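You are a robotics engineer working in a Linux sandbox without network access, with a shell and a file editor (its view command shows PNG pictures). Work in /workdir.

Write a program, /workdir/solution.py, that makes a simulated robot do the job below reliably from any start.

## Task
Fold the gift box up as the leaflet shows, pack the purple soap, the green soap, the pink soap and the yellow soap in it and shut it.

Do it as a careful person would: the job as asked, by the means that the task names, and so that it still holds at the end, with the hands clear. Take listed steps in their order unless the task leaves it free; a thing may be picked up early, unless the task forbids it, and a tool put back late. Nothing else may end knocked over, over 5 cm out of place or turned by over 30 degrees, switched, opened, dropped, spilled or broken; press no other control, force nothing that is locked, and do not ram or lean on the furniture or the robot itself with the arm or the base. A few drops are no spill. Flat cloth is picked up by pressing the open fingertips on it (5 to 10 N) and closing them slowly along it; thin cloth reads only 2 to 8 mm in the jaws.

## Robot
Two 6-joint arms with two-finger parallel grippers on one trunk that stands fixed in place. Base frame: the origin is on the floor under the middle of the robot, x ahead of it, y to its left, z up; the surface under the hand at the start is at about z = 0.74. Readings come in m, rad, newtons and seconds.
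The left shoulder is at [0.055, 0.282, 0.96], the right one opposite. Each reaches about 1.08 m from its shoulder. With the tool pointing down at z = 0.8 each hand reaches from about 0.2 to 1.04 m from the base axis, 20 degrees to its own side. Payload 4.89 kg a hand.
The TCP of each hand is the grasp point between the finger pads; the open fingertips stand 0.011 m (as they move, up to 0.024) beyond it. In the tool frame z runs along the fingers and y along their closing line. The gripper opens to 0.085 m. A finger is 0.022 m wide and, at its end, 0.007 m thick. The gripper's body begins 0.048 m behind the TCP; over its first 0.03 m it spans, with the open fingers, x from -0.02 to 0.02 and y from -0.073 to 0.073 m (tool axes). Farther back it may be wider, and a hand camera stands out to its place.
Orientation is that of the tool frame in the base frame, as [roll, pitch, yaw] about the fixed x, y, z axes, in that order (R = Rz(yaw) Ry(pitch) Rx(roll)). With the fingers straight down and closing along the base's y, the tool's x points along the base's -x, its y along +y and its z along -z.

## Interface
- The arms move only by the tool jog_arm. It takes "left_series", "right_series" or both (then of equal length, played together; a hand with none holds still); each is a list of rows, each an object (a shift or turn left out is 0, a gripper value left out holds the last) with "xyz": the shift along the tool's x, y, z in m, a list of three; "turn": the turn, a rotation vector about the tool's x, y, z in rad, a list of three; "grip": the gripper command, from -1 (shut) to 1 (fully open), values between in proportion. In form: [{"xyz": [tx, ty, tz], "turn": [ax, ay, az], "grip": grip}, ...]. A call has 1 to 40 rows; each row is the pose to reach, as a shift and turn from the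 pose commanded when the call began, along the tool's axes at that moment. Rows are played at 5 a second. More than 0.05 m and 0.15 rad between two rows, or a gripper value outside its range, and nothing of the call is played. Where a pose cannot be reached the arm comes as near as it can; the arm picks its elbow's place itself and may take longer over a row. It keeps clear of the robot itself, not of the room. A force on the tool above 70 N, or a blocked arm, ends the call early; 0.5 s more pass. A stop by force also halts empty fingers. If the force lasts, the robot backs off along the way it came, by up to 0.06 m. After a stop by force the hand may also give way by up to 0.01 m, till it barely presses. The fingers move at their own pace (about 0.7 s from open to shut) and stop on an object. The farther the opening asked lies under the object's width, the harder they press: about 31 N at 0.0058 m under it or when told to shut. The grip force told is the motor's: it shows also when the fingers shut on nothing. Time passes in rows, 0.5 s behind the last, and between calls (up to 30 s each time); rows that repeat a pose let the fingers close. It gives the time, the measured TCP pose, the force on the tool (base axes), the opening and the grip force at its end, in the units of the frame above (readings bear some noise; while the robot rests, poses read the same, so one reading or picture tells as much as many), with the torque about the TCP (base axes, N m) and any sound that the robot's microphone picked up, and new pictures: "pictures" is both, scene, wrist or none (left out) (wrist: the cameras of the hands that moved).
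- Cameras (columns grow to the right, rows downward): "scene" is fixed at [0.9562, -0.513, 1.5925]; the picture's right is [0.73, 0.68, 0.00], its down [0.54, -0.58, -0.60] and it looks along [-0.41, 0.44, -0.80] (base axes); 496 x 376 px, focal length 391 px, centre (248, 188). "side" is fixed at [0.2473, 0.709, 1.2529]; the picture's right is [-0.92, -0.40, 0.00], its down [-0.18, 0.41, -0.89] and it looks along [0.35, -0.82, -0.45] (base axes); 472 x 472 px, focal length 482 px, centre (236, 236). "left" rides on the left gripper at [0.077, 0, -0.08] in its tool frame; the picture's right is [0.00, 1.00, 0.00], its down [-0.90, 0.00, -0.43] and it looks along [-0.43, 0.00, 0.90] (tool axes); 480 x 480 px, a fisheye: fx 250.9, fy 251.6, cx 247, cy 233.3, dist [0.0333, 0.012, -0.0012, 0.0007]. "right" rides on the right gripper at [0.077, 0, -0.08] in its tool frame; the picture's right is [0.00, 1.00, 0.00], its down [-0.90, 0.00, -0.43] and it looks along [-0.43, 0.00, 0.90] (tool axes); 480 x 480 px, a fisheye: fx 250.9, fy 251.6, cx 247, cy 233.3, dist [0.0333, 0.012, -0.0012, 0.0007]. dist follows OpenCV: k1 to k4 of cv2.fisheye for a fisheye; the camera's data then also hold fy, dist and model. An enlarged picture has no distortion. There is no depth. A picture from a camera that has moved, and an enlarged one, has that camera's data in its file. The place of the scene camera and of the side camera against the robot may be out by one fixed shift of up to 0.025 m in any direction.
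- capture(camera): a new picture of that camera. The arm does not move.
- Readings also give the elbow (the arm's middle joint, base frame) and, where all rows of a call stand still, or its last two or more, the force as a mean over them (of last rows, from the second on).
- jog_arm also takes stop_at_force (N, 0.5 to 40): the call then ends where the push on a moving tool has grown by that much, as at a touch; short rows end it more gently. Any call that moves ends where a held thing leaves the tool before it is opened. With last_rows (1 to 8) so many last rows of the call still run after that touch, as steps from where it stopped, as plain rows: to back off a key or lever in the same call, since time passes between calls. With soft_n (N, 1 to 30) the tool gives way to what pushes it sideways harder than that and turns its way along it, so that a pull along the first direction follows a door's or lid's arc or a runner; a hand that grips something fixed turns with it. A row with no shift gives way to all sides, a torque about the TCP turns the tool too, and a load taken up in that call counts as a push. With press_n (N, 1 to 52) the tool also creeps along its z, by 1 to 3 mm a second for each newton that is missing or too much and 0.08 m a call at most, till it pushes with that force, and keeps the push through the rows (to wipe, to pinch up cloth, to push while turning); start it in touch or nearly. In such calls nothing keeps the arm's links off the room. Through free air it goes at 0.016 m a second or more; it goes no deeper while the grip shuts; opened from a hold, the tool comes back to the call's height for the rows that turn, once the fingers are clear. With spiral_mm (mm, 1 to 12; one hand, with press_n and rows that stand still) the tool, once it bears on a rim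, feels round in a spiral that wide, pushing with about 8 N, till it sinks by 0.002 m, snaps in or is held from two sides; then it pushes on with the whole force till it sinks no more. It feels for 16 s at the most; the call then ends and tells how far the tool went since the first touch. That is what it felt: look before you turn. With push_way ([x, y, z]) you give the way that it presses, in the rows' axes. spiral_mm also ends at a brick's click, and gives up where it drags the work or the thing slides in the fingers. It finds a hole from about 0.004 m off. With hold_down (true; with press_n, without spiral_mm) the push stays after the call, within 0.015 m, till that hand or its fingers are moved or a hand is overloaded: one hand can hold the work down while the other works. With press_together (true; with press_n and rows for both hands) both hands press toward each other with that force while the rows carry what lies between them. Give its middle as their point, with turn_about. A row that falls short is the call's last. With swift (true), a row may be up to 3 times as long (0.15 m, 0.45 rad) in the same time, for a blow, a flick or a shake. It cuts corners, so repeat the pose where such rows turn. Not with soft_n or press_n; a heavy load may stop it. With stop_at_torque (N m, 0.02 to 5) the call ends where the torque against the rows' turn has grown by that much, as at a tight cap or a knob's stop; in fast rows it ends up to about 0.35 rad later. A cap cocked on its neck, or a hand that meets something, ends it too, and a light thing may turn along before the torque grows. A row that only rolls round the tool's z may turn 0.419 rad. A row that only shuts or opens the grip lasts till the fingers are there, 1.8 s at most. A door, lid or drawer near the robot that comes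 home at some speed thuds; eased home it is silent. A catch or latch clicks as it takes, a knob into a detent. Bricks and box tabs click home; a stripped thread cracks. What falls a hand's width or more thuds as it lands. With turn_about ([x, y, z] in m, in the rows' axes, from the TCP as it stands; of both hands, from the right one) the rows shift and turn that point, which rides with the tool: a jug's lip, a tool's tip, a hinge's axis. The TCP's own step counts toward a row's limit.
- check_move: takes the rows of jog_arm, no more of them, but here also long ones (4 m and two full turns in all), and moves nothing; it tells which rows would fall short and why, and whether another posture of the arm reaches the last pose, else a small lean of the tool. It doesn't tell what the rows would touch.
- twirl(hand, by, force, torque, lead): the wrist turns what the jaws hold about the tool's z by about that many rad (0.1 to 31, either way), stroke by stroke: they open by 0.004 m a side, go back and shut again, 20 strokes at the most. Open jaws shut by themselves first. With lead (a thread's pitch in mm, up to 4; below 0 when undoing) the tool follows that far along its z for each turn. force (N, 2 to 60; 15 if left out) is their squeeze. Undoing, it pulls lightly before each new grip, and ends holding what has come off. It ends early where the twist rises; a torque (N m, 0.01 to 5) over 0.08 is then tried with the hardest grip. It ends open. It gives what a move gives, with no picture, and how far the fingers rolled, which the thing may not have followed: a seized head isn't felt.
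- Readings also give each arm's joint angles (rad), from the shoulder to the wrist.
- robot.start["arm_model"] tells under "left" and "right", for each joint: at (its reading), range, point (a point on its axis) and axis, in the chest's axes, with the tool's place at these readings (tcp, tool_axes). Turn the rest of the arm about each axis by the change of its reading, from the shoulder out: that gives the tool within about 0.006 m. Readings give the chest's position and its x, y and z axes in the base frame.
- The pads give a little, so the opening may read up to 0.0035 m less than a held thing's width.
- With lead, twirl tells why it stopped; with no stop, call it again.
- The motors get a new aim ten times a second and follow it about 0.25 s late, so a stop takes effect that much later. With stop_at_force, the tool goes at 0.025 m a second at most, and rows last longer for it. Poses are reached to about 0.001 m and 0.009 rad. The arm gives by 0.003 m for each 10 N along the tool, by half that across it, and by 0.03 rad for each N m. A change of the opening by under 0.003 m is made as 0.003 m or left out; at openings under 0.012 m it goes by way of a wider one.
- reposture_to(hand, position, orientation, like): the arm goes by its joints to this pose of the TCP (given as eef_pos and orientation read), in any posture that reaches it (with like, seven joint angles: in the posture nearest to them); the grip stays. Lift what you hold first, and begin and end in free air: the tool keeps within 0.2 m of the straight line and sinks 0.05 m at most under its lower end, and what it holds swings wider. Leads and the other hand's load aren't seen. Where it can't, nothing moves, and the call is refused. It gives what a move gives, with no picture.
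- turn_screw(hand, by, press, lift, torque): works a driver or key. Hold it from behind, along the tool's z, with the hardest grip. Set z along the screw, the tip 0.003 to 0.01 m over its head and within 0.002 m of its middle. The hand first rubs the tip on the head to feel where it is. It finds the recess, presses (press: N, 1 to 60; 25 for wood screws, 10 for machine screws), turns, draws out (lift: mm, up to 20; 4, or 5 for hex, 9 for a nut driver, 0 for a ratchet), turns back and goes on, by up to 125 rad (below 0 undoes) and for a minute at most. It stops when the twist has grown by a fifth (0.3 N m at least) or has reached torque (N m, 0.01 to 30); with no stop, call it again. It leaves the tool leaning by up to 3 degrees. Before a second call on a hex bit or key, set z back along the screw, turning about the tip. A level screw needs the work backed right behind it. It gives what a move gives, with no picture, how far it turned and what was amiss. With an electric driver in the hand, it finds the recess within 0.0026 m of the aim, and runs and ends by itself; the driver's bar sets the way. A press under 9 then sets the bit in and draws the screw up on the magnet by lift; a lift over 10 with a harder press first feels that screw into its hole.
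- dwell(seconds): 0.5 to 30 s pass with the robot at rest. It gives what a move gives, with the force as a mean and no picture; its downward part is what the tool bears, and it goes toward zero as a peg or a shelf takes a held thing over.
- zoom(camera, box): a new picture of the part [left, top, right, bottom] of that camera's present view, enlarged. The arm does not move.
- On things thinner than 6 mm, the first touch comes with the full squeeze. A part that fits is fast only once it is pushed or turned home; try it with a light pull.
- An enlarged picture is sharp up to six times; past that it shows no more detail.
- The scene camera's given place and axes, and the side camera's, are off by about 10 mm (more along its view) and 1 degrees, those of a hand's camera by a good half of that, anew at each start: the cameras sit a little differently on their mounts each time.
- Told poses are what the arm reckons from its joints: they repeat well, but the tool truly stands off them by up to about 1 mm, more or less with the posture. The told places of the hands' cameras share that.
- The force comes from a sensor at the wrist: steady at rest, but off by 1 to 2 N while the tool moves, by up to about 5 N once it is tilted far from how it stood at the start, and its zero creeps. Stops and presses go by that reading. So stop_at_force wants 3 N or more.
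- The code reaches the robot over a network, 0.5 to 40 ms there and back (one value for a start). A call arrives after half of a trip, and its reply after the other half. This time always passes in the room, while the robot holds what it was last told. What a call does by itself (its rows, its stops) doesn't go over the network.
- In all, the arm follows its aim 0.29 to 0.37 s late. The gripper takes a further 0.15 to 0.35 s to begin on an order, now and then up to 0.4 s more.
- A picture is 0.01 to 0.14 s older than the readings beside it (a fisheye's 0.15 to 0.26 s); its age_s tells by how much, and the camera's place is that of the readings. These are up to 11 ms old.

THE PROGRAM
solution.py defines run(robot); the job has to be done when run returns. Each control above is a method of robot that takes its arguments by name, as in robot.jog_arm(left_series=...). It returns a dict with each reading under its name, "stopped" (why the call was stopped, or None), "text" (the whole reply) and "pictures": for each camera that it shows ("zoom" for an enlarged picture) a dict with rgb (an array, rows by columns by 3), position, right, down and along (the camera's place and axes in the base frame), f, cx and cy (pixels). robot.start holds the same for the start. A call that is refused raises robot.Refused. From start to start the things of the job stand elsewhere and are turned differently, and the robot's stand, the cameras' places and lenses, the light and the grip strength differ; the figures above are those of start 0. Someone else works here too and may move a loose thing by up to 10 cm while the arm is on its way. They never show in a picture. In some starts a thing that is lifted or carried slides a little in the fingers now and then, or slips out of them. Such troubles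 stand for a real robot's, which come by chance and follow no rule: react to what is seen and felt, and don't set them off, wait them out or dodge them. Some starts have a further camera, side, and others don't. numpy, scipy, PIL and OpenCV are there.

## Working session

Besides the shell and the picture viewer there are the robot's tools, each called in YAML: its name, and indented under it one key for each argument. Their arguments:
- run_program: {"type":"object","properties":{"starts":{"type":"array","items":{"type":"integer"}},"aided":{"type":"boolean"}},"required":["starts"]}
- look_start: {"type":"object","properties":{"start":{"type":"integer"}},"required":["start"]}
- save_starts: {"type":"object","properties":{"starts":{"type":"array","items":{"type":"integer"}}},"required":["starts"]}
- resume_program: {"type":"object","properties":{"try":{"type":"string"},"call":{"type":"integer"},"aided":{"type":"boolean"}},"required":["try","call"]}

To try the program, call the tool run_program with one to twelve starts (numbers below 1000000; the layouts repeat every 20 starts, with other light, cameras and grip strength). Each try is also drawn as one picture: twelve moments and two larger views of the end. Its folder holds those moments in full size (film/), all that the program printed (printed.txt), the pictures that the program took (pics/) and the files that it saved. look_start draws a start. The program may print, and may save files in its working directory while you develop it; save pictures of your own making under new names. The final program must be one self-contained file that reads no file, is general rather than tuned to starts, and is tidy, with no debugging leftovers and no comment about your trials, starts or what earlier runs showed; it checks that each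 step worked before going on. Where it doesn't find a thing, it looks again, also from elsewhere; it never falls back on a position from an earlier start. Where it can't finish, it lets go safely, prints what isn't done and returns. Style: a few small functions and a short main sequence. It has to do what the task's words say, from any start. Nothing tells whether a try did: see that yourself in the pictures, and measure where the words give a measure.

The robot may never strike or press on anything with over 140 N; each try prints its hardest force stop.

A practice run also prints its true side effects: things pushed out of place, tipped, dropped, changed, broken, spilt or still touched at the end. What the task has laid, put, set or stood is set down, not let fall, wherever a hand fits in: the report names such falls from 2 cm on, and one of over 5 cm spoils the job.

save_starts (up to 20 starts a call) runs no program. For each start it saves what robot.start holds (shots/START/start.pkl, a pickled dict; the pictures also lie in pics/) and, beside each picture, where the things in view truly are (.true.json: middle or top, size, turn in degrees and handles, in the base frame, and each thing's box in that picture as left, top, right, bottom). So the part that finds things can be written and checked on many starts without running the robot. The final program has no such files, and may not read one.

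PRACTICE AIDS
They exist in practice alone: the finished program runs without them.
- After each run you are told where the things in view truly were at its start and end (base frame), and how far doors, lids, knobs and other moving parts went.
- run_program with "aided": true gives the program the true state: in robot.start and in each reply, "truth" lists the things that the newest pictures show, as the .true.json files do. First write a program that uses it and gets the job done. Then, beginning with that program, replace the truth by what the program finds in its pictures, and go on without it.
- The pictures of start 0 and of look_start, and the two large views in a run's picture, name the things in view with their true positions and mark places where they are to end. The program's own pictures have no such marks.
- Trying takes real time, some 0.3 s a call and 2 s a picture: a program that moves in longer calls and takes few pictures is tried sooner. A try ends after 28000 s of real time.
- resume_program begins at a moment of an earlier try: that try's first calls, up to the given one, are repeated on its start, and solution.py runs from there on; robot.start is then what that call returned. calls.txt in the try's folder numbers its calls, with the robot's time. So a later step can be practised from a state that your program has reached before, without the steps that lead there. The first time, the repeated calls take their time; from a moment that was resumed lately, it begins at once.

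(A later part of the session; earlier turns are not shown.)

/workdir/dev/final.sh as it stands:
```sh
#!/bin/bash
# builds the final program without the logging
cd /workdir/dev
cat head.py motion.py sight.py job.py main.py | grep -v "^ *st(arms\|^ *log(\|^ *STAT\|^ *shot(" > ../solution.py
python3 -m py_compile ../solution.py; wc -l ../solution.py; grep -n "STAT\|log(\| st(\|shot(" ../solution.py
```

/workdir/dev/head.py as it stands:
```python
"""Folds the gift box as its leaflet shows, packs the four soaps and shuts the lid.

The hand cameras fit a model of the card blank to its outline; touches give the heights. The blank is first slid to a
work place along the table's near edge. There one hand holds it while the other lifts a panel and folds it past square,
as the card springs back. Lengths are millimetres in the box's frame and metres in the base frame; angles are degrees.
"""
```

run_program:
  starts: [164,173]
  aided: true

```text
start 164: the program ran to its end; ended at 28 s after 24 calls; force stops 0; side effects: none; picture: runs/051_start164/film.png
truly, at the start (base frame, m): gift box middle [0.643, -0.042, 0.741], turned -142.0 degrees; soap middle [0.857, 0.291, 0.75], turned -169.0 degrees; gift box inside top [0.644, -0.043, 0.742], turned -142.0 degrees; soap middle [0.728, 0.287, 0.75], turned -118.0 degrees; soap middle [0.779, -0.384, 0.75], turned 108.0 degrees; soap middle [0.885, -0.234, 0.752], turned -137.0 degrees; gift box left front ear middle [0.665, 0.111, 0.741], turned to 0.0 degrees (shut 90.0, open 0.0); gift box inner wall middle [0.543, 0.085, 0.741], turned to -0.0 degrees (shut 90.0, open 0.0); gift box wall top middle [0.56, 0.064, 0.741], turned to -0.0 degrees (shut 90.0, open 0.0); gift box right lid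 wing middle [0.693, -0.272, 0.741], turned to 0.0 degrees (shut 90.0, open 0.0); gift box front wall middle [0.578, 0.041, 0.741], turned to -0.0 degrees (shut 90.0, open 0.0); gift box lid flap middle [0.832, -0.282, 0.741], turned to -0.0 degrees (shut 90.0, open 0.0); gift box left side middle [0.731, 0.028, 0.741], turned to 0.0 degrees (shut 90.0, open 0.0); gift box lid middle [0.772, -0.205, 0.741], turned to -0.0 degrees (shut 90.0, open 0.0); gift box right back ear middle [0.62, -0.193, 0.741], turned to 0.0 degrees (shut 90.0, open 0.0); gift box back wall middle [0.709, -0.125, 0.741], turned to 0.0 degrees (shut 90.0, open 0.0)
truly, at the end (base frame, m): gift box middle [0.643, -0.042, 0.741], turned -142.0 degrees; soap middle [0.857, 0.291, 0.75], turned -169.0 degrees; gift box inside top [0.644, -0.043, 0.742], turned -142.0 degrees; soap middle [0.728, 0.287, 0.75], turned -118.0 degrees; soap middle [0.779, -0.384, 0.75], turned 108.0 degrees; soap middle [0.885, -0.234, 0.752], turned -137.0 degrees; gift box right back ear middle [0.62, -0.193, 0.741], turned to 0.0 degrees (shut 90.0, open 0.0); gift box left front ear middle [0.665, 0.111, 0.741], turned to 0.0 degrees (shut 90.0, open 0.0); gift box back wall middle [0.709, -0.125, 0.741], turned to 0.0 degrees (shut 90.0, open 0.0); gift box right lid wing middle [0.693, -0.272, 0.741], turned to 0.0 degrees (shut 90.0, open 0.0); gift box right side middle [0.555, -0.111, 0.741], turned to -0.0 degrees (shut 90.0, open 0.0); gift box wall top middle [0.56, 0.064, 0.741], turned to -0.0 degrees (shut 90.0, open 0.0); gift box inner wall middle [0.543, 0.085, 0.741], turned to -0.0 degrees (shut 90.0, open 0.0); gift box front wall middle [0.578, 0.041, 0.741], turned to -0.0 degrees (shut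 90.0, open 0.0); gift box lid middle [0.772, -0.205, 0.741], turned to -0.0 degrees (shut 90.0, open 0.0); gift box left side middle [0.731, 0.028, 0.741], turned to 0.0 degrees (shut 90.0, open 0.0)
truly, parts that move: gift box left front ear turns from 90 (shut) to 0 (open) degrees: 0 at the start, 0 to 0 on the way, 0 at the end; gift box inner wall turns from 90 (shut) to 0 (open) degrees: -0 at the start, -0 to -0 on the way, -0 at the end; gift box wall top turns from 90 (shut) to 0 (open) degrees: -0 at the start, -0 to -0 on the way, -0 at the end; gift box right lid wing turns from 90 (shut) to 0 (open) degrees: 0 at the start, 0 to 0 on the way, 0 at the end; gift box front wall turns from 90 (shut) to 0 (open) degrees: -0 at the start, -0 to -0 on the way, -0 at the end; gift box lid flap turns from 90 (shut) to 0 (open) degrees: -0 at the start, -0 to -0 on the way, -0 at the end; gift box left side turns from 90 (shut) to 0 (open) degrees: 0 at the start, 0 to 0 on the way, 0 at the end; gift box lid turns from 90 (shut) to 0 (open) degrees: -0 at the start, -0 to -0 on the way, -0 at the end

start 173: the program ran to its end; ended at 28 s after 24 calls; force stops 0; side effects: none; picture: runs/051_start173/film.png
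truly, at the start (base frame, m): gift box middle [0.53, 0.02, 0.741], turned 54.0 degrees; soap middle [0.52, 0.468, 0.75], turned -168.0 degrees; gift box inside top [0.529, 0.021, 0.742], turned 54.0 degrees; soap middle [0.717, 0.227, 0.75], turned -18.0 degrees; soap middle [0.469, -0.269, 0.75], turned -96.0 degrees; soap middle [0.691, -0.404, 0.75], turned 127.0 degrees; gift box left front ear middle [0.551, -0.133, 0.741], turned to -0.0 degrees (shut 90.0, open 0.0); gift box inner wall middle [0.661, -0.075, 0.741], turned to -0.0 degrees (shut 90.0, open 0.0); gift box wall top middle [0.639, -0.058, 0.741], turned to -0.0 degrees (shut 90.0, open 0.0); gift box right back ear middle [0.51, 0.172, 0.741], turned to 0.0 degrees (shut 90.0, open 0.0); gift box front wall middle [0.616, -0.042, 0.741], turned to -0.0 degrees (shut 90.0, open 0.0); gift box right lid wing middle [0.419, 0.228, 0.741], turned to 0.0 degrees (shut 90.0, open 0.0); gift box left side middle [0.464, -0.071, 0.741], turned to 0.0 degrees (shut 90.0, open 0.0); gift box right side middle [0.596, 0.111, 0.741], turned to -0.0 degrees (shut 90.0, open 0.0); gift box right front ear middle [0.682, 0.048, 0.741], turned to -0.0 degrees (shut 90.0, open 0.0); gift box back wall middle [0.444, 0.082, 0.741], turned to -0.0 degrees (shut 90.0, open 0.0)
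truly, at the end (base frame, m): gift box middle [0.53, 0.02, 0.741], turned 54.0 degrees; soap middle [0.52, 0.468, 0.75], turned -168.0 degrees; gift box inside top [0.529, 0.021, 0.742], turned 54.0 degrees; soap middle [0.717, 0.227, 0.75], turned -18.0 degrees; soap middle [0.469, -0.269, 0.75], turned -96.0 degrees; soap middle [0.691, -0.404, 0.75], turned 127.0 degrees; gift box right back ear middle [0.51, 0.172, 0.741], turned to 0.0 degrees (shut 90.0, open 0.0); gift box left front ear middle [0.551, -0.133, 0.741], turned to -0.0 degrees (shut 90.0, open 0.0); gift box left side middle [0.464, -0.071, 0.741], turned to 0.0 degrees (shut 90.0, open 0.0); gift box right lid wing middle [0.419, 0.228, 0.741], turned to 0.0 degrees (shut 90.0, open 0.0); gift box back wall middle [0.444, 0.082, 0.741], turned to -0.0 degrees (shut 90.0, open 0.0); gift box right side middle [0.596, 0.111, 0.741], turned to -0.0 degrees (shut 90.0, open 0.0); gift box lid middle [0.362, 0.142, 0.741], turned to -0.0 degrees (shut 90.0, open 0.0); gift box front wall middle [0.616, -0.042, 0.741], turned to -0.0 degrees (shut 90.0, open 0.0); gift box wall top middle [0.639, -0.058, 0.741], turned to -0.0 degrees (shut 90.0, open 0.0); gift box left back ear middle [0.379, -0.009, 0.741], turned to 0.0 degrees (shut 90.0, open 0.0)
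truly, parts that move: gift box left front ear turns from 90 (shut) to 0 (open) degrees: -0 at the start, -0 to -0 on the way, -0 at the end; gift box inner wall turns from 90 (shut) to 0 (open) degrees: -0 at the start, -0 to -0 on the way, -0 at the end; gift box wall top turns from 90 (shut) to 0 (open) degrees: -0 at the start, -0 to -0 on the way, -0 at the end; gift box right back ear turns from 90 (shut) to 0 (open) degrees: 0 at the start, 0 to 0 on the way, 0 at the end; gift box front wall turns from 90 (shut) to 0 (open) degrees: -0 at the start, -0 to -0 on the way, -0 at the end; gift box right lid wing turns from 90 (shut) to 0 (open) degrees: 0 at the start, 0 to 0 on the way, 0 at the end; gift box left side turns from 90 (shut) to 0 (open) degrees: 0 at the start, 0 to 0 on the way, 0 at the end; gift box right side turns from 90 (shut) to 0 (open) degrees: -0 at the start, -0 to -0 on the way, -0 at the end
```

```bash
cd /workdir; cat runs/051_start164/log.txt runs/051_start173/log.txt | cut -c1-260; head -1 runs/050_start164/log.txt | cut -c1-200; head -1 runs/050_start173/log.txt | cut -c1-200; dev/final.sh; cp dev/job.py dev/job_052.py; cp dev/sight.py dev/sight_052.py; cp solution.py dev/solution_052.py
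python3 - <<'E'
import ast, builtins
src = open('/workdir/solution.py').read(); t = ast.parse(src)
defs = [n.name for n in ast.walk(t) if isinstance(n, (ast.FunctionDef, ast.ClassDef))]
names = [n.id for n in ast.walk(t) if isinstance(n, ast.Name) and isinstance(n.ctx, ast.Load)] + [n.attr for n in ast.walk(t) if isinstance(n, ast.Attribute)]
print('unused', [d for d in defs if d not in names])
stores = {n.id for n in ast.walk(t) if isinstance(n, ast.Name) and not isinstance(n.ctx, ast.Load)} | {a.arg for a in ast.walk(t) if isinstance(a, ast.arg)} | set(defs) | set(dir(builtins)) | {'np', 'cv2', 'Rot', 'least_squares', 'suppress', 'cycle', 'trouble'}
print('undefined', {n.id for n in ast.walk(t) if isinstance(n, ast.Name)} - stores)
print('longest', sorted(map(len, src.splitlines()))[-12:])
for f in ast.walk(t):
    if isinstance(f, ast.FunctionDef):
        used = {n.id for n in ast.walk(f) if isinstance(n, ast.Name) and isinstance(n.ctx, ast.Load)}
        un = [a.arg for a in f.args.args if a.arg not in used and a.arg != 'self'] + [n.id for n in ast.walk(f) if isinstance(n, ast.Name) and isinstance(n.ctx, ast.Store) and n.id not in used and n.id != '_']
        if un: print(f.name, un)
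E
```

```text
#24 28 v00 ok n2776 m0.25 x296 (643 -43 -51.6) err [0.7 0.7] 0.4  |  [ 3.7  0.6 -8.2  0.2  0.3 -0. ] [ 0.8 -3.3 -1.1 -0.3 -0.1 -0.2]
#24 28 [0.6 0.  0.7] {'purple': array([840., 286.]), 'green': array([724., 282.]), 'pink': array([ 776., -378.]), 'yellow': array([ 876., -238.])}
#24 28 v00 ok n2192 m0.28 x541 (529 20 144.2) err [1.1 1. ] 0.2  |  [-3.1 -0.6  3.5 -0.3 -0.3 -0. ] [-3.9 -1.9  7.4  0.3  0.2 -0. ]
#24 28 [ 0.5 -0.   0.7] {'purple': array([524., 470.]), 'green': array([708., 230.]), 'pink': array([ 468., -270.]), 'yellow': array([ 688., -398.])}
#24 28 v00 ok n3204 m0.23 x229 (643 -43 -51.6) err [0.6 0.8] 0.4  |  [ 3.8  1.1 -8.4  0.3  0.4 -0.1] [ 0.5 -2.5 -0.9 -0.2 -0.1 -0.2]
#24 28 v00 ok n2580 m0.26 x459 (529 20 144.2) err [1.  0.7] 0.2  |  [-2.8 -0.2  3.3 -0.2 -0.3 -0. ] [-3.9 -1.6  7.4  0.3  0.2  0. ]
1142 ../solution.py
209:# Hues against the table's, as log(red / green) and log(blue / green). Shade deepens a hue and bright light pales it.
226:        hue = np.log((rgb[..., ::2] + 8) / (rgb[..., 1:2] + 8))
unused ['run']
undefined set()
longest [125, 125, 126, 127, 128, 129, 130, 131, 134, 135, 135, 141]
```

run_program:
  starts: [300,301,302,303,304,305,306,307,308,309,310,311]

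```text
start 300: the program ran to its end; ended at 910 s after 500 calls; force stops 0; side effects: none; picture: runs/052_start300/film.png
truly, at the start (base frame, m): gift box middle [0.705, 0.03, 0.741], turned 169.0 degrees; soap middle [0.741, 0.245, 0.751], turned -89.0 degrees; gift box inside top [0.705, 0.028, 0.742], turned 169.0 degrees; soap middle [0.641, 0.303, 0.75], turned 74.0 degrees; soap middle [0.685, -0.409, 0.75], turned -104.0 degrees; soap middle [0.524, -0.423, 0.75], turned 95.0 degrees; gift box right front ear middle [0.615, 0.155, 0.741], turned to -0.0 degrees (shut 90.0, open 0.0); gift box wall top middle [0.73, 0.161, 0.741], turned to -0.0 degrees (shut 90.0, open 0.0); gift box inner wall middle [0.736, 0.189, 0.741], turned to -0.0 degrees (shut 90.0, open 0.0); gift box front wall middle [0.725, 0.134, 0.741], turned to -0.0 degrees (shut 90.0, open 0.0); gift box right side middle [0.595, 0.051, 0.741], turned to 0.0 degrees (shut 90.0, open 0.0); gift box right lid wing middle [0.564, -0.159, 0.741], turned to 0.0 degrees (shut 90.0, open 0.0); gift box left front ear middle [0.835, 0.113, 0.741], turned to -0.0 degrees (shut 90.0, open 0.0); gift box lid flap middle [0.647, -0.27, 0.741], turned to 0.0 degrees (shut 90.0, open 0.0); gift box lid middle [0.666, -0.174, 0.741], turned to 0.0 degrees (shut 90.0, open 0.0); gift box right back ear middle [0.575, -0.052, 0.741], turned to 0.0 degrees (shut 90.0, open 0.0)
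truly, at the end (base frame, m): gift box middle [0.59, 0.027, 0.741], turned -178.0 degrees; soap middle [0.557, 0.053, 0.752], turned -88.0 degrees; gift box inside top [0.59, 0.026, 0.742], turned -178.0 degrees; soap middle [0.62, 0.057, 0.752], turned -88.0 degrees; soap middle [0.622, -0.009, 0.752], turned -88.0 degrees; soap middle [0.56, -0.011, 0.752], turned -88.0 degrees; gift box back wall middle [0.593, -0.054, 0.767], turned to 87.7 degrees (shut 90.0, open 0.0); gift box lid middle [0.591, 0.021, 0.793], turned to 91.9 degrees (shut 90.0, open 0.0); gift box right back ear middle [0.534, -0.053, 0.767], turned to 89.5 degrees (shut 90.0, open 0.0); gift box left back ear middle [0.652, -0.049, 0.767], turned to 89.5 degrees (shut 90.0, open 0.0); gift box right lid wing middle [0.509, 0.022, 0.773], turned to 93.3 degrees (shut 90.0, open 0.0); gift box left lid wing middle [0.672, 0.028, 0.773], turned to 92.6 degrees (shut 90.0, open 0.0); gift box right side middle [0.504, 0.024, 0.767], turned to 89.2 degrees (shut 90.0, open 0.0); gift box left side middle [0.677, 0.03, 0.767], turned to 89.2 degrees (shut 90.0, open 0.0); gift box wall top middle [0.588, 0.104, 0.793], turned to 87.4 degrees (shut 90.0, open 0.0); gift box lid flap middle [0.588, 0.098, 0.772], turned to 87.9 degrees (shut 90.0, open 0.0)
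truly, parts that move: gift box right front ear turns from 90 (shut) to 0 (open) degrees: -0 at the start, -7.2 to 152.7 on the way, 89.6 at the end; gift box wall top turns from 90 (shut) to 0 (open) degrees: -0 at the start, -0.5 to 88.9 on the way, 87.4 at the end; gift box inner wall turns from 90 (shut) to 0 (open) degrees: -0 at the start, -0 to 127.1 on the way, 91.8 at the end; gift box front wall turns from 90 (shut) to 0 (open) degrees: -0 at the start, -0 to 90.5 on the way, 89.5 at the end; gift box right side turns from 90 (shut) to 0 (open) degrees: 0 at the start, 0 to 141.2 on the way, 89.2 at the end; gift box right lid wing turns from 90 (shut) to 0 (open) degrees: 0 at the start, 0 to 157.4 on the way, 93.3 at the end; gift box left front ear turns from 90 (shut) to 0 (open) degrees: -0 at the start, -7.3 to 151 on the way, 89.6 at the end; gift box lid flap turns from 90 (shut) to 0 (open) degrees: 0 at the start, 0 to 104.2 on the way, 87.9 at the end
The box is folded, packed and shut.

start 301: the program ran to its end; ended at 933 s after 508 calls; force stops 0; side effects: none; picture: runs/052_start301/film.png
truly, at the start (base frame, m): gift box middle [0.516, 0.111, 0.741], turned 150.0 degrees; soap middle [0.635, 0.443, 0.75], turned -146.0 degrees; gift box inside top [0.516, 0.11, 0.742], turned 150.0 degrees; soap middle [0.54, 0.403, 0.75], turned 40.0 degrees; soap middle [0.457, -0.368, 0.75], turned 91.0 degrees; soap middle [0.696, -0.231, 0.75], turned -153.0 degrees; gift box left back ear middle [0.561, -0.036, 0.741], turned to 0.0 degrees (shut 90.0, open 0.0); gift box left lid wing middle [0.501, -0.124, 0.741], turned to 0.0 degrees (shut 90.0, open 0.0); gift box inner wall middle [0.597, 0.251, 0.741],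 turned to -0.0 degrees (shut 90.0, open 0.0); gift box wall top middle [0.583, 0.227, 0.741], turned to -0.0 degrees (shut 90.0, open 0.0); gift box left side middle [0.614, 0.055, 0.741], turned to -0.0 degrees (shut 90.0, open 0.0); gift box right front ear middle [0.472, 0.258, 0.741], turned to -0.0 degrees (shut 90.0, open 0.0); gift box front wall middle [0.569, 0.202, 0.741], turned to -0.0 degrees (shut 90.0, open 0.0); gift box lid middle [0.413, -0.07, 0.741], turned to 0.0 degrees (shut 90.0, open 0.0); gift box back wall middle [0.464, 0.019, 0.741], turned to -0.0 degrees (shut 90.0, open 0.0); gift box lid flap middle [0.365, -0.155, 0.741], turned to 0.0 degrees (shut 90.0, open 0.0)
truly, at the end (base frame, m): gift box middle [0.5, 0.029, 0.741], turned 180.0 degrees; soap middle [0.529, 0.057, 0.752], turned 89.0 degrees; gift box inside top [0.5, 0.028, 0.742], turned 180.0 degrees; soap middle [0.467, 0.058, 0.752], turned -90.0 degrees; soap middle [0.529, -0.008, 0.752], turned 90.0 degrees; soap middle [0.468, -0.005, 0.752], turned -90.0 degrees; gift box back wall middle [0.5, -0.051, 0.767], turned to 87.7 degrees (shut 90.0, open 0.0); gift box lid middle [0.5, 0.024, 0.793], turned to 92.1 degrees (shut 90.0, open 0.0); gift box right back ear middle [0.442, -0.048, 0.767], turned to 89.5 degrees (shut 90.0, open 0.0); gift box left back ear middle [0.559, -0.048, 0.767], turned to 89.5 degrees (shut 90.0, open 0.0); gift box right lid wing middle [0.419, 0.028, 0.773], turned to 92.2 degrees (shut 90.0, open 0.0); gift box left lid wing middle [0.582, 0.027, 0.773], turned to 91.4 degrees (shut 90.0, open 0.0); gift box right side middle [0.414, 0.03, 0.767], turned to 89.2 degrees (shut 90.0, open 0.0); gift box left side middle [0.587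, 0.029, 0.767], turned to 89.2 degrees (shut 90.0, open 0.0); gift box wall top middle [0.501, 0.107, 0.793], turned to 87.3 degrees (shut 90.0, open 0.0); gift box front wall middle [0.501, 0.109, 0.767], turned to 89.5 degrees (shut 90.0, open 0.0)
truly, parts that move: gift box left back ear turns from 90 (shut) to 0 (open) degrees: 0 at the start, -7.2 to 151.2 on the way, 89.5 at the end; gift box left lid wing turns from 90 (shut) to 0 (open) degrees: 0 at the start, 0 to 154 on the way, 91.4 at the end; gift box inner wall turns from 90 (shut) to 0 (open) degrees: -0 at the start, -0 to 131.5 on the way, 91.9 at the end; gift box wall top turns from 90 (shut) to 0 (open) degrees: -0 at the start, -0.5 to 88.7 on the way, 87.3 at the end; gift box left side turns from 90 (shut) to 0 (open) degrees: -0 at the start, -0 to 141.2 on the way, 89.2 at the end; gift box right front ear turns from 90 (shut) to 0 (open) degrees: -0 at the start, -6.8 to 154.7 on the way, 89.6 at the end; gift box front wall turns from 90 (shut) to 0 (open) degrees: -0 at the start, -0 to 90.5 on the way, 89.5 at the end; gift box lid turns from 90 (shut) to 0 (open) degrees: 0 at the start, 0 to 92.1 on the way, 92.1 at the end
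The box is folded, packed and shut.

start 302: the program ran to its end; ended at 859 s after 450 calls; force stops 0; side effects: none; picture: runs/052_start302/film.png
truly, at the start (base frame, m): gift box middle [0.687, 0.162, 0.741], turned -166.0 degrees; soap middle [0.845, 0.423, 0.75], turned 66.0 degrees; gift box inside top [0.687, 0.161, 0.742], turned -166.0 degrees; soap middle [0.913, 0.336, 0.75], turned 170.0 degrees; soap middle [0.797, -0.396, 0.75], turned -19.0 degrees; soap middle [0.747, -0.23, 0.75], turned -63.0 degrees; gift box inner wall middle [0.648, 0.319, 0.741], turned to -0.0 degrees (shut 90.0, open 0.0); gift box wall top middle [0.654, 0.292, 0.741], turned to -0.0 degrees (shut 90.0, open 0.0); gift box front wall middle [0.661, 0.264, 0.741], turned to -0.0 degrees (shut 90.0, open 0.0); gift box left front ear middle [0.769, 0.292, 0.741], turned to -0.0 degrees (shut 90.0, open 0.0); gift box right front ear middle [0.553, 0.238, 0.741], turned to -0.0 degrees (shut 90.0, open 0.0); gift box left side middle [0.796, 0.189, 0.741], turned to -0.0 degrees (shut 90.0, open 0.0); gift box right side middle [0.578, 0.134, 0.741], turned to -0.0 degrees (shut 90.0, open 0.0); gift box right lid wing middle [0.639, -0.068, 0.741], turned to 0.0 degrees (shut 90.0, open 0.0); gift box back wall middle [0.713, 0.059, 0.741], turned to -0.0 degrees (shut 90.0, open 0.0); gift box left back ear middle [0.821, 0.087, 0.741], turned to 0.0 degrees (shut 90.0, open 0.0)
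truly, at the end (base frame, m): gift box middle [0.701, 0.024, 0.741], turned -179.0 degrees; soap middle [0.732, 0.053, 0.752], turned -89.0 degrees; gift box inside top [0.701, 0.023, 0.742], turned -179.0 degrees; soap middle [0.669, 0.053, 0.752], turned 91.0 degrees; soap middle [0.733, -0.011, 0.752], turned 91.0 degrees; soap middle [0.67, -0.013, 0.752], turned 90.0 degrees; gift box back wall middle [0.703, -0.057, 0.767], turned to 87.7 degrees (shut 90.0, open 0.0); gift box right back ear middle [0.644, -0.054, 0.767], turned to 89.5 degrees (shut 90.0, open 0.0); gift box lid middle [0.701, 0.018, 0.793], turned to 92.5 degrees (shut 90.0, open 0.0); gift box left back ear middle [0.761, -0.053, 0.767], turned to 89.5 degrees (shut 90.0, open 0.0); gift box right lid wing middle [0.62, 0.021, 0.772], turned to 93.2 degrees (shut 90.0, open 0.0); gift box left lid wing middle [0.783, 0.023, 0.772], turned to 93.3 degrees (shut 90.0, open 0.0); gift box right side middle [0.615, 0.023, 0.767], turned to 89.3 degrees (shut 90.0, open 0.0); gift box left side middle [0.788, 0.025, 0.767], turned to 89.3 degrees (shut 90.0, open 0.0); gift box wall top middle [0.7, 0.101, 0.793], turned to 88.2 degrees (shut 90.0, open 0.0); gift box front wall middle [0.7, 0.104, 0.767], turned to 89.5 degrees (shut 90.0, open 0.0)
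truly, parts that move: gift box inner wall turns from 90 (shut) to 0 (open) degrees: -0 at the start, -0 to 127.8 on the way, 91 at the end; gift box wall top turns from 90 (shut) to 0 (open) degrees: -0 at the start, -0 to 89.7 on the way, 88.2 at the end; gift box front wall turns from 90 (shut) to 0 (open) degrees: -0 at the start, -0 to 90.5 on the way, 89.5 at the end; gift box left front ear turns from 90 (shut) to 0 (open) degrees: -0 at the start, -7.4 to 151.3 on the way, 89.6 at the end; gift box right front ear turns from 90 (shut) to 0 (open) degrees: -0 at the start, -8.4 to 153.4 on the way, 89.6 at the end; gift box left side turns from 90 (shut) to 0 (open) degrees: -0 at the start, -0 to 141.3 on the way, 89.3 at the end; gift box right side turns from 90 (shut) to 0 (open) degrees: -0 at the start, -0 to 141.8 on the way, 89.3 at the end; gift box right lid wing turns from 90 (shut) to 0 (open) degrees: 0 at the start, 0 to 157.2 on the way, 93.2 at the end
The box is folded, packed and shut.

start 303: the program ran to its end; ended at 887 s after 474 calls; force stops 0; side effects: none; picture: runs/052_start303/film.png
truly, at the start (base frame, m): gift box middle [0.588, 0.044, 0.741], turned 147.0 degrees; soap middle [0.5, 0.293, 0.75], turned 121.0 degrees; gift box inside top [0.588, 0.043, 0.742], turned 147.0 degrees; soap middle [0.624, 0.39, 0.75], turned 126.0 degrees; soap middle [0.608, -0.473, 0.75], turned 128.0 degrees; soap middle [0.678, -0.387, 0.75], turned 98.0 degrees; gift box inner wall middle [0.676, 0.181, 0.741], turned to -0.0 degrees (shut 90.0, open 0.0); gift box wall top middle [0.661, 0.157, 0.741], turned to -0.0 degrees (shut 90.0, open 0.0); gift box front wall middle [0.645, 0.133, 0.741], turned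 to -0.0 degrees (shut 90.0, open 0.0); gift box right front ear middle [0.552, 0.194, 0.741], turned to -0.0 degrees (shut 90.0, open 0.0); gift box right side middle [0.494, 0.105, 0.741], turned to 0.0 degrees (shut 90.0, open 0.0); gift box left front ear middle [0.74, 0.073, 0.741], turned to -0.0 degrees (shut 90.0, open 0.0); gift box left lid wing middle [0.561, -0.189, 0.741], turned to 0.0 degrees (shut 90.0, open 0.0); gift box lid middle [0.476, -0.131, 0.741], turned to -0.0 degrees (shut 90.0, open 0.0); gift box lid flap middle [0.423, -0.213, 0.741], turned to 0.0 degrees (shut 90.0, open 0.0); gift box left back ear middle [0.626, -0.105, 0.741], turned to 0.0 degrees (shut 90.0, open 0.0)
truly, at the end (base frame, m): gift box middle [0.597, 0.028, 0.741], turned 179.0 degrees; soap middle [0.564, 0.057, 0.752], turned 89.0 degrees; gift box inside top [0.597, 0.027, 0.742], turned 179.0 degrees; soap middle [0.627, 0.058, 0.752], turned 88.0 degrees; soap middle [0.627, -0.009, 0.752], turned -91.0 degrees; soap middle [0.565, -0.007, 0.752], turned -91.0 degrees; gift box back wall middle [0.595, -0.053, 0.767], turned to 87.7 degrees (shut 90.0, open 0.0); gift box lid middle [0.597, 0.022, 0.793], turned to 92.1 degrees (shut 90.0, open 0.0); gift box right back ear middle [0.537, -0.048, 0.767], turned to 89.5 degrees (shut 90.0, open 0.0); gift box left back ear middle [0.654, -0.051, 0.767], turned to 89.5 degrees (shut 90.0, open 0.0); gift box right lid wing middle [0.515, 0.028, 0.773], turned to 91.3 degrees (shut 90.0, open 0.0); gift box left lid wing middle [0.679, 0.024, 0.773], turned to 91.6 degrees (shut 90.0, open 0.0); gift box right side middle [0.511, 0.03, 0.767], turned to 89.2 degrees (shut 90.0, open 0.0); gift box left side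 middle [0.683, 0.026, 0.767], turned to 89.2 degrees (shut 90.0, open 0.0); gift box wall top middle [0.598, 0.105, 0.793], turned to 87.1 degrees (shut 90.0, open 0.0); gift box front wall middle [0.598, 0.108, 0.767], turned to 89.5 degrees (shut 90.0, open 0.0)
truly, parts that move: gift box inner wall turns from 90 (shut) to 0 (open) degrees: -0 at the start, -0 to 127.1 on the way, 92.1 at the end; gift box wall top turns from 90 (shut) to 0 (open) degrees: -0 at the start, -0 to 88.6 on the way, 87.1 at the end; gift box front wall turns from 90 (shut) to 0 (open) degrees: -0 at the start, -0 to 90.5 on the way, 89.5 at the end; gift box right front ear turns from 90 (shut) to 0 (open) degrees: -0 at the start, -4.5 to 153.9 on the way, 89.6 at the end; gift box right side turns from 90 (shut) to 0 (open) degrees: 0 at the start, 0 to 139.8 on the way, 89.2 at the end; gift box left front ear turns from 90 (shut) to 0 (open) degrees: -0 at the start, -5.3 to 149.1 on the way, 89.6 at the end; gift box left lid wing turns from 90 (shut) to 0 (open) degrees: 0 at the start, 0 to 154.4 on the way, 91.6 at the end; gift box lid turns from 90 (shut) to 0 (open) degrees: -0 at the start, -0 to 92.1 on the way, 92.1 at the end
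The box is folded, packed and shut.

start 304: the program ran to its end; ended at 931 s after 493 calls; force stops 0; side effects: none; picture: runs/052_start304/film.png
truly, at the start (base frame, m): gift box middle [0.643, -0.042, 0.741], turned -142.0 degrees; soap middle [0.857, 0.291, 0.75], turned -169.0 degrees; gift box inside top [0.644, -0.043, 0.742], turned -142.0 degrees; soap middle [0.728, 0.287, 0.75], turned -118.0 degrees; soap middle [0.779, -0.384, 0.75], turned 108.0 degrees; soap middle [0.885, -0.234, 0.752], turned -137.0 degrees; gift box right side middle [0.555, -0.111, 0.741], turned to -0.0 degrees (shut 90.0, open 0.0); gift box right back ear middle [0.62, -0.193, 0.741], turned to 0.0 degrees (shut 90.0, open 0.0); gift box right front ear middle [0.489, -0.027, 0.741], turned to -0.0 degrees (shut 90.0, open 0.0); gift box right lid wing middle [0.693, -0.272, 0.741], turned to 0.0 degrees (shut 90.0, open 0.0); gift box back wall middle [0.709, -0.125, 0.741], turned to 0.0 degrees (shut 90.0, open 0.0); gift box left front ear middle [0.665, 0.111, 0.741], turned to 0.0 degrees (shut 90.0, open 0.0); gift box front wall middle [0.578, 0.041, 0.741], turned to -0.0 degrees (shut 90.0, open 0.0); gift box lid middle [0.772, -0.205, 0.741], turned to -0.0 degrees (shut 90.0, open 0.0); gift box wall top middle [0.56, 0.064, 0.741], turned to -0.0 degrees (shut 90.0, open 0.0); gift box inner wall middle [0.543, 0.085, 0.741], turned to -0.0 degrees (shut 90.0, open 0.0)
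truly, at the end (base frame, m): gift box middle [0.639, 0.027, 0.741], turned -178.0 degrees; soap middle [0.667, 0.056, 0.752], turned 92.0 degrees; gift box inside top [0.639, 0.025, 0.742], turned -178.0 degrees; soap middle [0.604, 0.056, 0.752], turned 92.0 degrees; soap middle [0.67, -0.007, 0.752], turned -88.0 degrees; soap middle [0.607, -0.01, 0.752], turned -88.0 degrees; gift box back wall middle [0.641, -0.054, 0.767], turned to 87.7 degrees (shut 90.0, open 0.0); gift box lid middle [0.639, 0.021, 0.793], turned to 92.1 degrees (shut 90.0, open 0.0); gift box right back ear middle [0.583, -0.053, 0.767], turned to 89.5 degrees (shut 90.0, open 0.0); gift box left back ear middle [0.7, -0.049, 0.767], turned to 89.5 degrees (shut 90.0, open 0.0); gift box right lid wing middle [0.557, 0.022, 0.773], turned to 91.9 degrees (shut 90.0, open 0.0); gift box left lid wing middle [0.72, 0.027, 0.773], turned to 94.2 degrees (shut 90.0, open 0.0); gift box right side middle [0.553, 0.024, 0.767], turned to 89.2 degrees (shut 90.0, open 0.0); gift box left side middle [0.725, 0.029, 0.767], turned to 89.2 degrees (shut 90.0, open 0.0); gift box wall top middle [0.637, 0.104, 0.793], turned to 87.2 degrees (shut 90.0, open 0.0); gift box front wall middle [0.637, 0.106, 0.767], turned to 89.5 degrees (shut 90.0, open 0.0)
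truly, parts that move: gift box right side turns from 90 (shut) to 0 (open) degrees: -0 at the start, -0 to 141.1 on the way, 89.2 at the end; gift box right back ear turns from 90 (shut) to 0 (open) degrees: 0 at the start, -6.9 to 152.7 on the way, 89.5 at the end; gift box right front ear turns from 90 (shut) to 0 (open) degrees: -0 at the start, -7 to 153.7 on the way, 89.6 at the end; gift box right lid wing turns from 90 (shut) to 0 (open) degrees: 0 at the start, 0 to 154.8 on the way, 91.9 at the end; gift box back wall turns from 90 (shut) to 0 (open) degrees: 0 at the start, -0.9 to 90.5 on the way, 87.7 at the end; gift box left front ear turns from 90 (shut) to 0 (open) degrees: 0 at the start, -7.3 to 150.6 on the way, 89.6 at the end; gift box front wall turns from 90 (shut) to 0 (open) degrees: -0 at the start, -0 to 90.5 on the way, 89.5 at the end; gift box lid turns from 90 (shut) to 0 (open) degrees: -0 at the start, -0 to 92.1 on the way, 92.1 at the end
The box is folded, packed and shut.

start 305: the program ran to its end; ended at 899 s after 476 calls; force stops 0; side effects: none; picture: runs/052_start305/film.png
truly, at the start (base frame, m): gift box middle [0.601, 0.114, 0.741], turned -173.0 degrees; soap middle [0.574, 0.324, 0.751], turned -156.0 degrees; gift box inside top [0.602, 0.113, 0.742], turned -173.0 degrees; soap middle [0.626, 0.455, 0.75], turned -124.0 degrees; soap middle [0.616, -0.363, 0.75], turned -60.0 degrees; soap middle [0.727, -0.472, 0.75], turned -10.0 degrees; gift box left front ear middle [0.7, 0.233, 0.741], turned to -0.0 degrees (shut 90.0, open 0.0); gift box inner wall middle [0.582, 0.275, 0.741], turned to -0.0 degrees (shut 90.0, open 0.0); gift box wall top middle [0.585, 0.247, 0.741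], turned to -0.0 degrees (shut 90.0, open 0.0); gift box front wall middle [0.589, 0.219, 0.741], turned to -0.0 degrees (shut 90.0, open 0.0); gift box left side middle [0.713, 0.128, 0.741], turned to -0.0 degrees (shut 90.0, open 0.0); gift box right front ear middle [0.478, 0.207, 0.741], turned to -0.0 degrees (shut 90.0, open 0.0); gift box lid flap middle [0.638, -0.189, 0.741], turned to 0.0 degrees (shut 90.0, open 0.0); gift box right lid wing middle [0.525, -0.108, 0.741], turned to 0.0 degrees (shut 90.0, open 0.0); gift box right side middle [0.49, 0.101, 0.741], turned to 0.0 degrees (shut 90.0, open 0.0); gift box left back ear middle [0.725, 0.024, 0.741], turned to 0.0 degrees (shut 90.0, open 0.0)
truly, at the end (base frame, m): gift box middle [0.59, 0.025, 0.741], turned -177.0 degrees; soap middle [0.555, 0.054, 0.752], turned 93.0 degrees; gift box inside top [0.59, 0.024, 0.742], turned -177.0 degrees; soap middle [0.618, 0.058, 0.752], turned 93.0 degrees; soap middle [0.559, -0.009, 0.752], turned 93.0 degrees; soap middle [0.621, -0.009, 0.752], turned 93.0 degrees; gift box back wall middle [0.593, -0.056, 0.767], turned to 87.7 degrees (shut 90.0, open 0.0); gift box lid middle [0.59, 0.019, 0.793], turned to 92.0 degrees (shut 90.0, open 0.0); gift box right back ear middle [0.535, -0.055, 0.767], turned to 89.5 degrees (shut 90.0, open 0.0); gift box left back ear middle [0.652, -0.05, 0.767], turned to 89.5 degrees (shut 90.0, open 0.0); gift box right lid wing middle [0.508, 0.019, 0.773], turned to 91.4 degrees (shut 90.0, open 0.0); gift box left lid wing middle [0.671, 0.027, 0.773], turned to 93.3 degrees (shut 90.0, open 0.0); gift box right side middle [0.504, 0.021, 0.767], turned to 89.2 degrees (shut 90.0, open 0.0); gift box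 left side middle [0.676, 0.029, 0.767], turned to 89.2 degrees (shut 90.0, open 0.0); gift box wall top middle [0.586, 0.102, 0.793], turned to 87.4 degrees (shut 90.0, open 0.0); gift box front wall middle [0.586, 0.105, 0.767], turned to 89.5 degrees (shut 90.0, open 0.0)
truly, parts that move: gift box left front ear turns from 90 (shut) to 0 (open) degrees: -0 at the start, -8.5 to 149.2 on the way, 89.6 at the end; gift box inner wall turns from 90 (shut) to 0 (open) degrees: -0 at the start, -0 to 138.9 on the way, 91.8 at the end; gift box wall top turns from 90 (shut) to 0 (open) degrees: -0 at the start, -0 to 88.9 on the way, 87.4 at the end; gift box front wall turns from 90 (shut) to 0 (open) degrees: -0 at the start, -0 to 90.6 on the way, 89.5 at the end; gift box left side turns from 90 (shut) to 0 (open) degrees: -0 at the start, -0 to 141.8 on the way, 89.2 at the end; gift box right front ear turns from 90 (shut) to 0 (open) degrees: -0 at the start, -6.5 to 153.9 on the way, 89.6 at the end; gift box lid flap turns from 90 (shut) to 0 (open) degrees: 0 at the start, 0 to 103.5 on the way, 87.8 at the end; gift box right lid wing turns from 90 (shut) to 0 (open) degrees: 0 at the start, 0 to 154.1 on the way, 91.4 at the end
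The box is folded, packed and shut.

start 306: the program ran to its end; ended at 989 s after 533 calls; force stops 0; side effects: none; picture: runs/052_start306/film.png
truly, at the start (base frame, m): gift box middle [0.525, -0.095, 0.741], turned -146.0 degrees; soap middle [0.632, 0.165, 0.75], turned 39.0 degrees; gift box inside top [0.526, -0.096, 0.742], turned -146.0 degrees; soap middle [0.438, 0.219, 0.75], turned -90.0 degrees; soap middle [0.584, -0.522, 0.75], turned -119.0 degrees; soap middle [0.401, -0.364, 0.75], turned -26.0 degrees; gift box right lid wing middle [0.558, -0.328, 0.741], turned to 0.0 degrees (shut 90.0, open 0.0); gift box lid flap middle [0.696, -0.349, 0.741], turned to 0.0 degrees (shut 90.0, open 0.0); gift box lid middle [0.641, -0.267, 0.741], turned to 0.0 degrees (shut 90.0, open 0.0); gift box left front ear middle [0.558, 0.056, 0.741], turned to -0.0 degrees (shut 90.0, open 0.0); gift box right back ear middle [0.491, -0.245, 0.741], turned to 0.0 degrees (shut 90.0, open 0.0); gift box left side middle [0.618, -0.032, 0.741], turned to -0.0 degrees (shut 90.0, open 0.0); gift box front wall middle [0.466, -0.007, 0.741], turned to -0.0 degrees (shut 90.0, open 0.0); gift box wall top middle [0.45, 0.016, 0.741], turned to -0.0 degrees (shut 90.0, open 0.0); gift box inner wall middle [0.434, 0.039, 0.741], turned to -0.0 degrees (shut 90.0, open 0.0); gift box back wall middle [0.584, -0.183, 0.741], turned to -0.0 degrees (shut 90.0, open 0.0)
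truly, at the end (base frame, m): gift box middle [0.498, 0.03, 0.741], turned -176.0 degrees; soap middle [0.527, 0.064, 0.752], turned -86.0 degrees; gift box inside top [0.498, 0.029, 0.742], turned -176.0 degrees; soap middle [0.465, 0.061, 0.752], turned -86.0 degrees; soap middle [0.469, -0.006, 0.752], turned -86.0 degrees; soap middle [0.532, -0.002, 0.752], turned 94.0 degrees; gift box back wall middle [0.504, -0.05, 0.767], turned to 87.7 degrees (shut 90.0, open 0.0); gift box lid middle [0.499, 0.024, 0.794], turned to 91.9 degrees (shut 90.0, open 0.0); gift box right back ear middle [0.445, -0.051, 0.767], turned to 89.5 degrees (shut 90.0, open 0.0); gift box left back ear middle [0.562, -0.043, 0.767], turned to 89.5 degrees (shut 90.0, open 0.0); gift box right lid wing middle [0.417, 0.023, 0.773], turned to 92.5 degrees (shut 90.0, open 0.0); gift box left lid wing middle [0.58, 0.034, 0.773], turned to 92.5 degrees (shut 90.0, open 0.0); gift box right side middle [0.412, 0.024, 0.767], turned to 89.2 degrees (shut 90.0, open 0.0); gift box left side middle [0.584, 0.036, 0.767], turned to 89.2 degrees (shut 90.0, open 0.0); gift box wall top middle [0.493, 0.107, 0.793], turned to 86.9 degrees (shut 90.0, open 0.0); gift box lid flap middle [0.493, 0.101, 0.772], turned to 87.9 degrees (shut 90.0, open 0.0)
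truly, parts that move: gift box right lid wing turns from 90 (shut) to 0 (open) degrees: 0 at the start, 0 to 155.7 on the way, 92.5 at the end; gift box lid flap turns from 90 (shut) to 0 (open) degrees: 0 at the start, 0 to 101.7 on the way, 87.9 at the end; gift box lid turns from 90 (shut) to 0 (open) degrees: 0 at the start, 0 to 91.9 on the way, 91.9 at the end; gift box left front ear turns from 90 (shut) to 0 (open) degrees: -0 at the start, -6.8 to 151.4 on the way, 89.6 at the end; gift box right back ear turns from 90 (shut) to 0 (open) degrees: 0 at the start, -9.8 to 151.4 on the way, 89.5 at the end; gift box left side turns from 90 (shut) to 0 (open) degrees: -0 at the start, -0 to 141 on the way, 89.2 at the end; gift box front wall turns from 90 (shut) to 0 (open) degrees: -0 at the start, -0 to 90.6 on the way, 89.5 at the end; gift box wall top turns from 90 (shut) to 0 (open) degrees: -0 at the start, -0.6 to 88.5 on the way, 86.9 at the end
The box is folded, packed and shut.

start 307: the program ran to its end; ended at 897 s after 481 calls; force stops 0; side effects: none; picture: runs/052_start307/film.png
truly, at the start (base frame, m): gift box middle [0.776, 0.008, 0.741], turned 155.0 degrees; soap middle [0.853, 0.262, 0.75], turned -139.0 degrees; gift box inside top [0.775, 0.007, 0.742], turned 155.0 degrees; soap middle [0.703, 0.307, 0.75], turned 33.0 degrees; soap middle [0.923, -0.217, 0.75], turned 11.0 degrees; soap middle [0.66, -0.393, 0.75], turned -118.0 degrees; gift box lid flap middle [0.646, -0.268, 0.741], turned to 0.0 degrees (shut 90.0, open 0.0); gift box lid middle [0.687, -0.18, 0.741], turned to 0.0 degrees (shut 90.0, open 0.0); gift box left lid wing middle [0.779, -0.227, 0.741], turned to 0.0 degrees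 (shut 90.0, open 0.0); gift box right lid wing middle [0.593, -0.139, 0.741], turned to 0.0 degrees (shut 90.0, open 0.0); gift box right front ear middle [0.72, 0.152, 0.741], turned to -0.0 degrees (shut 90.0, open 0.0); gift box right side middle [0.674, 0.056, 0.741], turned to -0.0 degrees (shut 90.0, open 0.0); gift box back wall middle [0.731, -0.087, 0.741], turned to -0.0 degrees (shut 90.0, open 0.0); gift box left back ear middle [0.832, -0.134, 0.741], turned to 0.0 degrees (shut 90.0, open 0.0); gift box right back ear middle [0.63, -0.039, 0.741], turned to 0.0 degrees (shut 90.0, open 0.0); gift box front wall middle [0.82, 0.104, 0.741], turned to -0.0 degrees (shut 90.0, open 0.0)
truly, at the end (base frame, m): gift box middle [0.702, 0.027, 0.741], turned 180.0 degrees; soap middle [0.734, 0.056, 0.752], turned 90.0 degrees; gift box inside top [0.702, 0.026, 0.742], turned 180.0 degrees; soap middle [0.67, 0.058, 0.752], turned -91.0 degrees; soap middle [0.732, -0.008, 0.752], turned 90.0 degrees; soap middle [0.67, -0.009, 0.752], turned -90.0 degrees; gift box back wall middle [0.701, -0.054, 0.767], turned to 87.7 degrees (shut 90.0, open 0.0); gift box lid middle [0.702, 0.021, 0.793], turned to 92.1 degrees (shut 90.0, open 0.0); gift box right back ear middle [0.642, -0.05, 0.767], turned to 89.5 degrees (shut 90.0, open 0.0); gift box left back ear middle [0.76, -0.051, 0.767], turned to 89.5 degrees (shut 90.0, open 0.0); gift box right lid wing middle [0.62, 0.026, 0.773], turned to 93.1 degrees (shut 90.0, open 0.0); gift box left lid wing middle [0.783, 0.025, 0.773], turned to 92.6 degrees (shut 90.0, open 0.0); gift box right side middle [0.615, 0.028, 0.767], turned to 89.2 degrees (shut 90.0, open 0.0); gift box left side middle [0.788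, 0.026, 0.767], turned to 89.2 degrees (shut 90.0, open 0.0); gift box wall top middle [0.702, 0.105, 0.793], turned to 87.1 degrees (shut 90.0, open 0.0); gift box front wall middle [0.702, 0.107, 0.767], turned to 89.5 degrees (shut 90.0, open 0.0)
truly, parts that move: gift box lid flap turns from 90 (shut) to 0 (open) degrees: 0 at the start, 0 to 102.4 on the way, 87.7 at the end; gift box lid turns from 90 (shut) to 0 (open) degrees: 0 at the start, 0 to 92.1 on the way, 92.1 at the end; gift box left lid wing turns from 90 (shut) to 0 (open) degrees: 0 at the start, 0 to 156 on the way, 92.6 at the end; gift box right lid wing turns from 90 (shut) to 0 (open) degrees: 0 at the start, 0 to 156.9 on the way, 93.1 at the end; gift box right front ear turns from 90 (shut) to 0 (open) degrees: -0 at the start, -8.4 to 151.4 on the way, 89.6 at the end; gift box right side turns from 90 (shut) to 0 (open) degrees: -0 at the start, -0 to 141.8 on the way, 89.2 at the end; gift box back wall turns from 90 (shut) to 0 (open) degrees: -0 at the start, -0.8 to 90.5 on the way, 87.7 at the end; gift box left back ear turns from 90 (shut) to 0 (open) degrees: 0 at the start, -5.3 to 152.4 on the way, 89.5 at the end
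The box is folded, packed and shut.

start 308: the program ran to its end; ended at 838 s after 450 calls; force stops 0; side effects: none; picture: runs/052_start308/film.png
truly, at the start (base frame, m): gift box middle [0.706, 0.11, 0.741], turned 153.0 degrees; soap middle [0.798, 0.413, 0.75], turned -76.0 degrees; gift box inside top [0.705, 0.109, 0.742], turned 153.0 degrees; soap middle [0.613, 0.416, 0.75], turned 33.0 degrees; soap middle [0.735, -0.404, 0.75], turned 74.0 degrees; soap middle [0.673, -0.303, 0.75], turned 163.0 degrees; gift box lid flap middle [0.566, -0.162, 0.741], turned to 0.0 degrees (shut 90.0, open 0.0); gift box left lid wing middle [0.701, -0.125, 0.741], turned to 0.0 degrees (shut 90.0, open 0.0); gift box lid middle [0.611, -0.075, 0.741], turned to 0.0 degrees (shut 90.0, open 0.0); gift box right front ear middle [0.655, 0.255, 0.741], turned to -0.0 degrees (shut 90.0, open 0.0); gift box inner wall middle [0.78, 0.254, 0.741], turned to -0.0 degrees (shut 90.0, open 0.0); gift box wall top middle [0.767, 0.229, 0.741], turned to -0.0 degrees (shut 90.0, open 0.0); gift box left back ear middle [0.757, -0.035, 0.741], turned to 0.0 degrees (shut 90.0, open 0.0); gift box right lid wing middle [0.518, -0.031, 0.741], turned to 0.0 degrees (shut 90.0, open 0.0); gift box front wall middle [0.754, 0.204, 0.741], turned to -0.0 degrees (shut 90.0, open 0.0); gift box back wall middle [0.657, 0.016, 0.741], turned to -0.0 degrees (shut 90.0, open 0.0)
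truly, at the end (base frame, m): gift box middle [0.692, 0.029, 0.741], turned -179.0 degrees; soap middle [0.721, 0.06, 0.752], turned -89.0 degrees; gift box inside top [0.692, 0.027, 0.742], turned -179.0 degrees; soap middle [0.658, 0.059, 0.752], turned -88.0 degrees; soap middle [0.722, -0.008, 0.752], turned 91.0 degrees; soap middle [0.66, -0.006, 0.752], turned -89.0 degrees; gift box back wall middle [0.693, -0.052, 0.767], turned to 87.7 degrees (shut 90.0, open 0.0); gift box right back ear middle [0.635, -0.05, 0.767], turned to 89.5 degrees (shut 90.0, open 0.0); gift box lid middle [0.692, 0.023, 0.793], turned to 92.1 degrees (shut 90.0, open 0.0); gift box left back ear middle [0.752, -0.048, 0.767], turned to 89.5 degrees (shut 90.0, open 0.0); gift box right lid wing middle [0.611, 0.025, 0.773], turned to 93.2 degrees (shut 90.0, open 0.0); gift box left lid wing middle [0.773, 0.028, 0.773], turned to 94.5 degrees (shut 90.0, open 0.0); gift box right side middle [0.606, 0.027, 0.767], turned to 89.2 degrees (shut 90.0, open 0.0); gift box left side middle [0.778, 0.03, 0.767], turned to 89.2 degrees (shut 90.0, open 0.0); gift box wall top middle [0.691, 0.106, 0.793], turned to 86.7 degrees (shut 90.0, open 0.0); gift box lid flap middle [0.691, 0.1, 0.772], turned to 87.7 degrees (shut 90.0, open 0.0)
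truly, parts that move: gift box lid flap turns from 90 (shut) to 0 (open) degrees: 0 at the start, 0 to 103.4 on the way, 87.7 at the end; gift box left lid wing turns from 90 (shut) to 0 (open) degrees: 0 at the start, 0 to 159.8 on the way, 94.5 at the end; gift box lid turns from 90 (shut) to 0 (open) degrees: 0 at the start, 0 to 92.1 on the way, 92.1 at the end; gift box right front ear turns from 90 (shut) to 0 (open) degrees: -0 at the start, -6.6 to 151.8 on the way, 89.6 at the end; gift box inner wall turns from 90 (shut) to 0 (open) degrees: -0 at the start, -0 to 127.9 on the way, 92.5 at the end; gift box wall top turns from 90 (shut) to 0 (open) degrees: -0 at the start, -0.4 to 88.2 on the way, 86.7 at the end; gift box left back ear turns from 90 (shut) to 0 (open) degrees: 0 at the start, -8.9 to 151 on the way, 89.5 at the end; gift box right lid wing turns from 90 (shut) to 0 (open) degrees: 0 at the start, 0 to 157.8 on the way, 93.2 at the end
The box is folded, packed and shut.

start 309: the program ran to its end; ended at 880 s after 466 calls; force stops 0; side effects: none; picture: runs/052_start309/film.png
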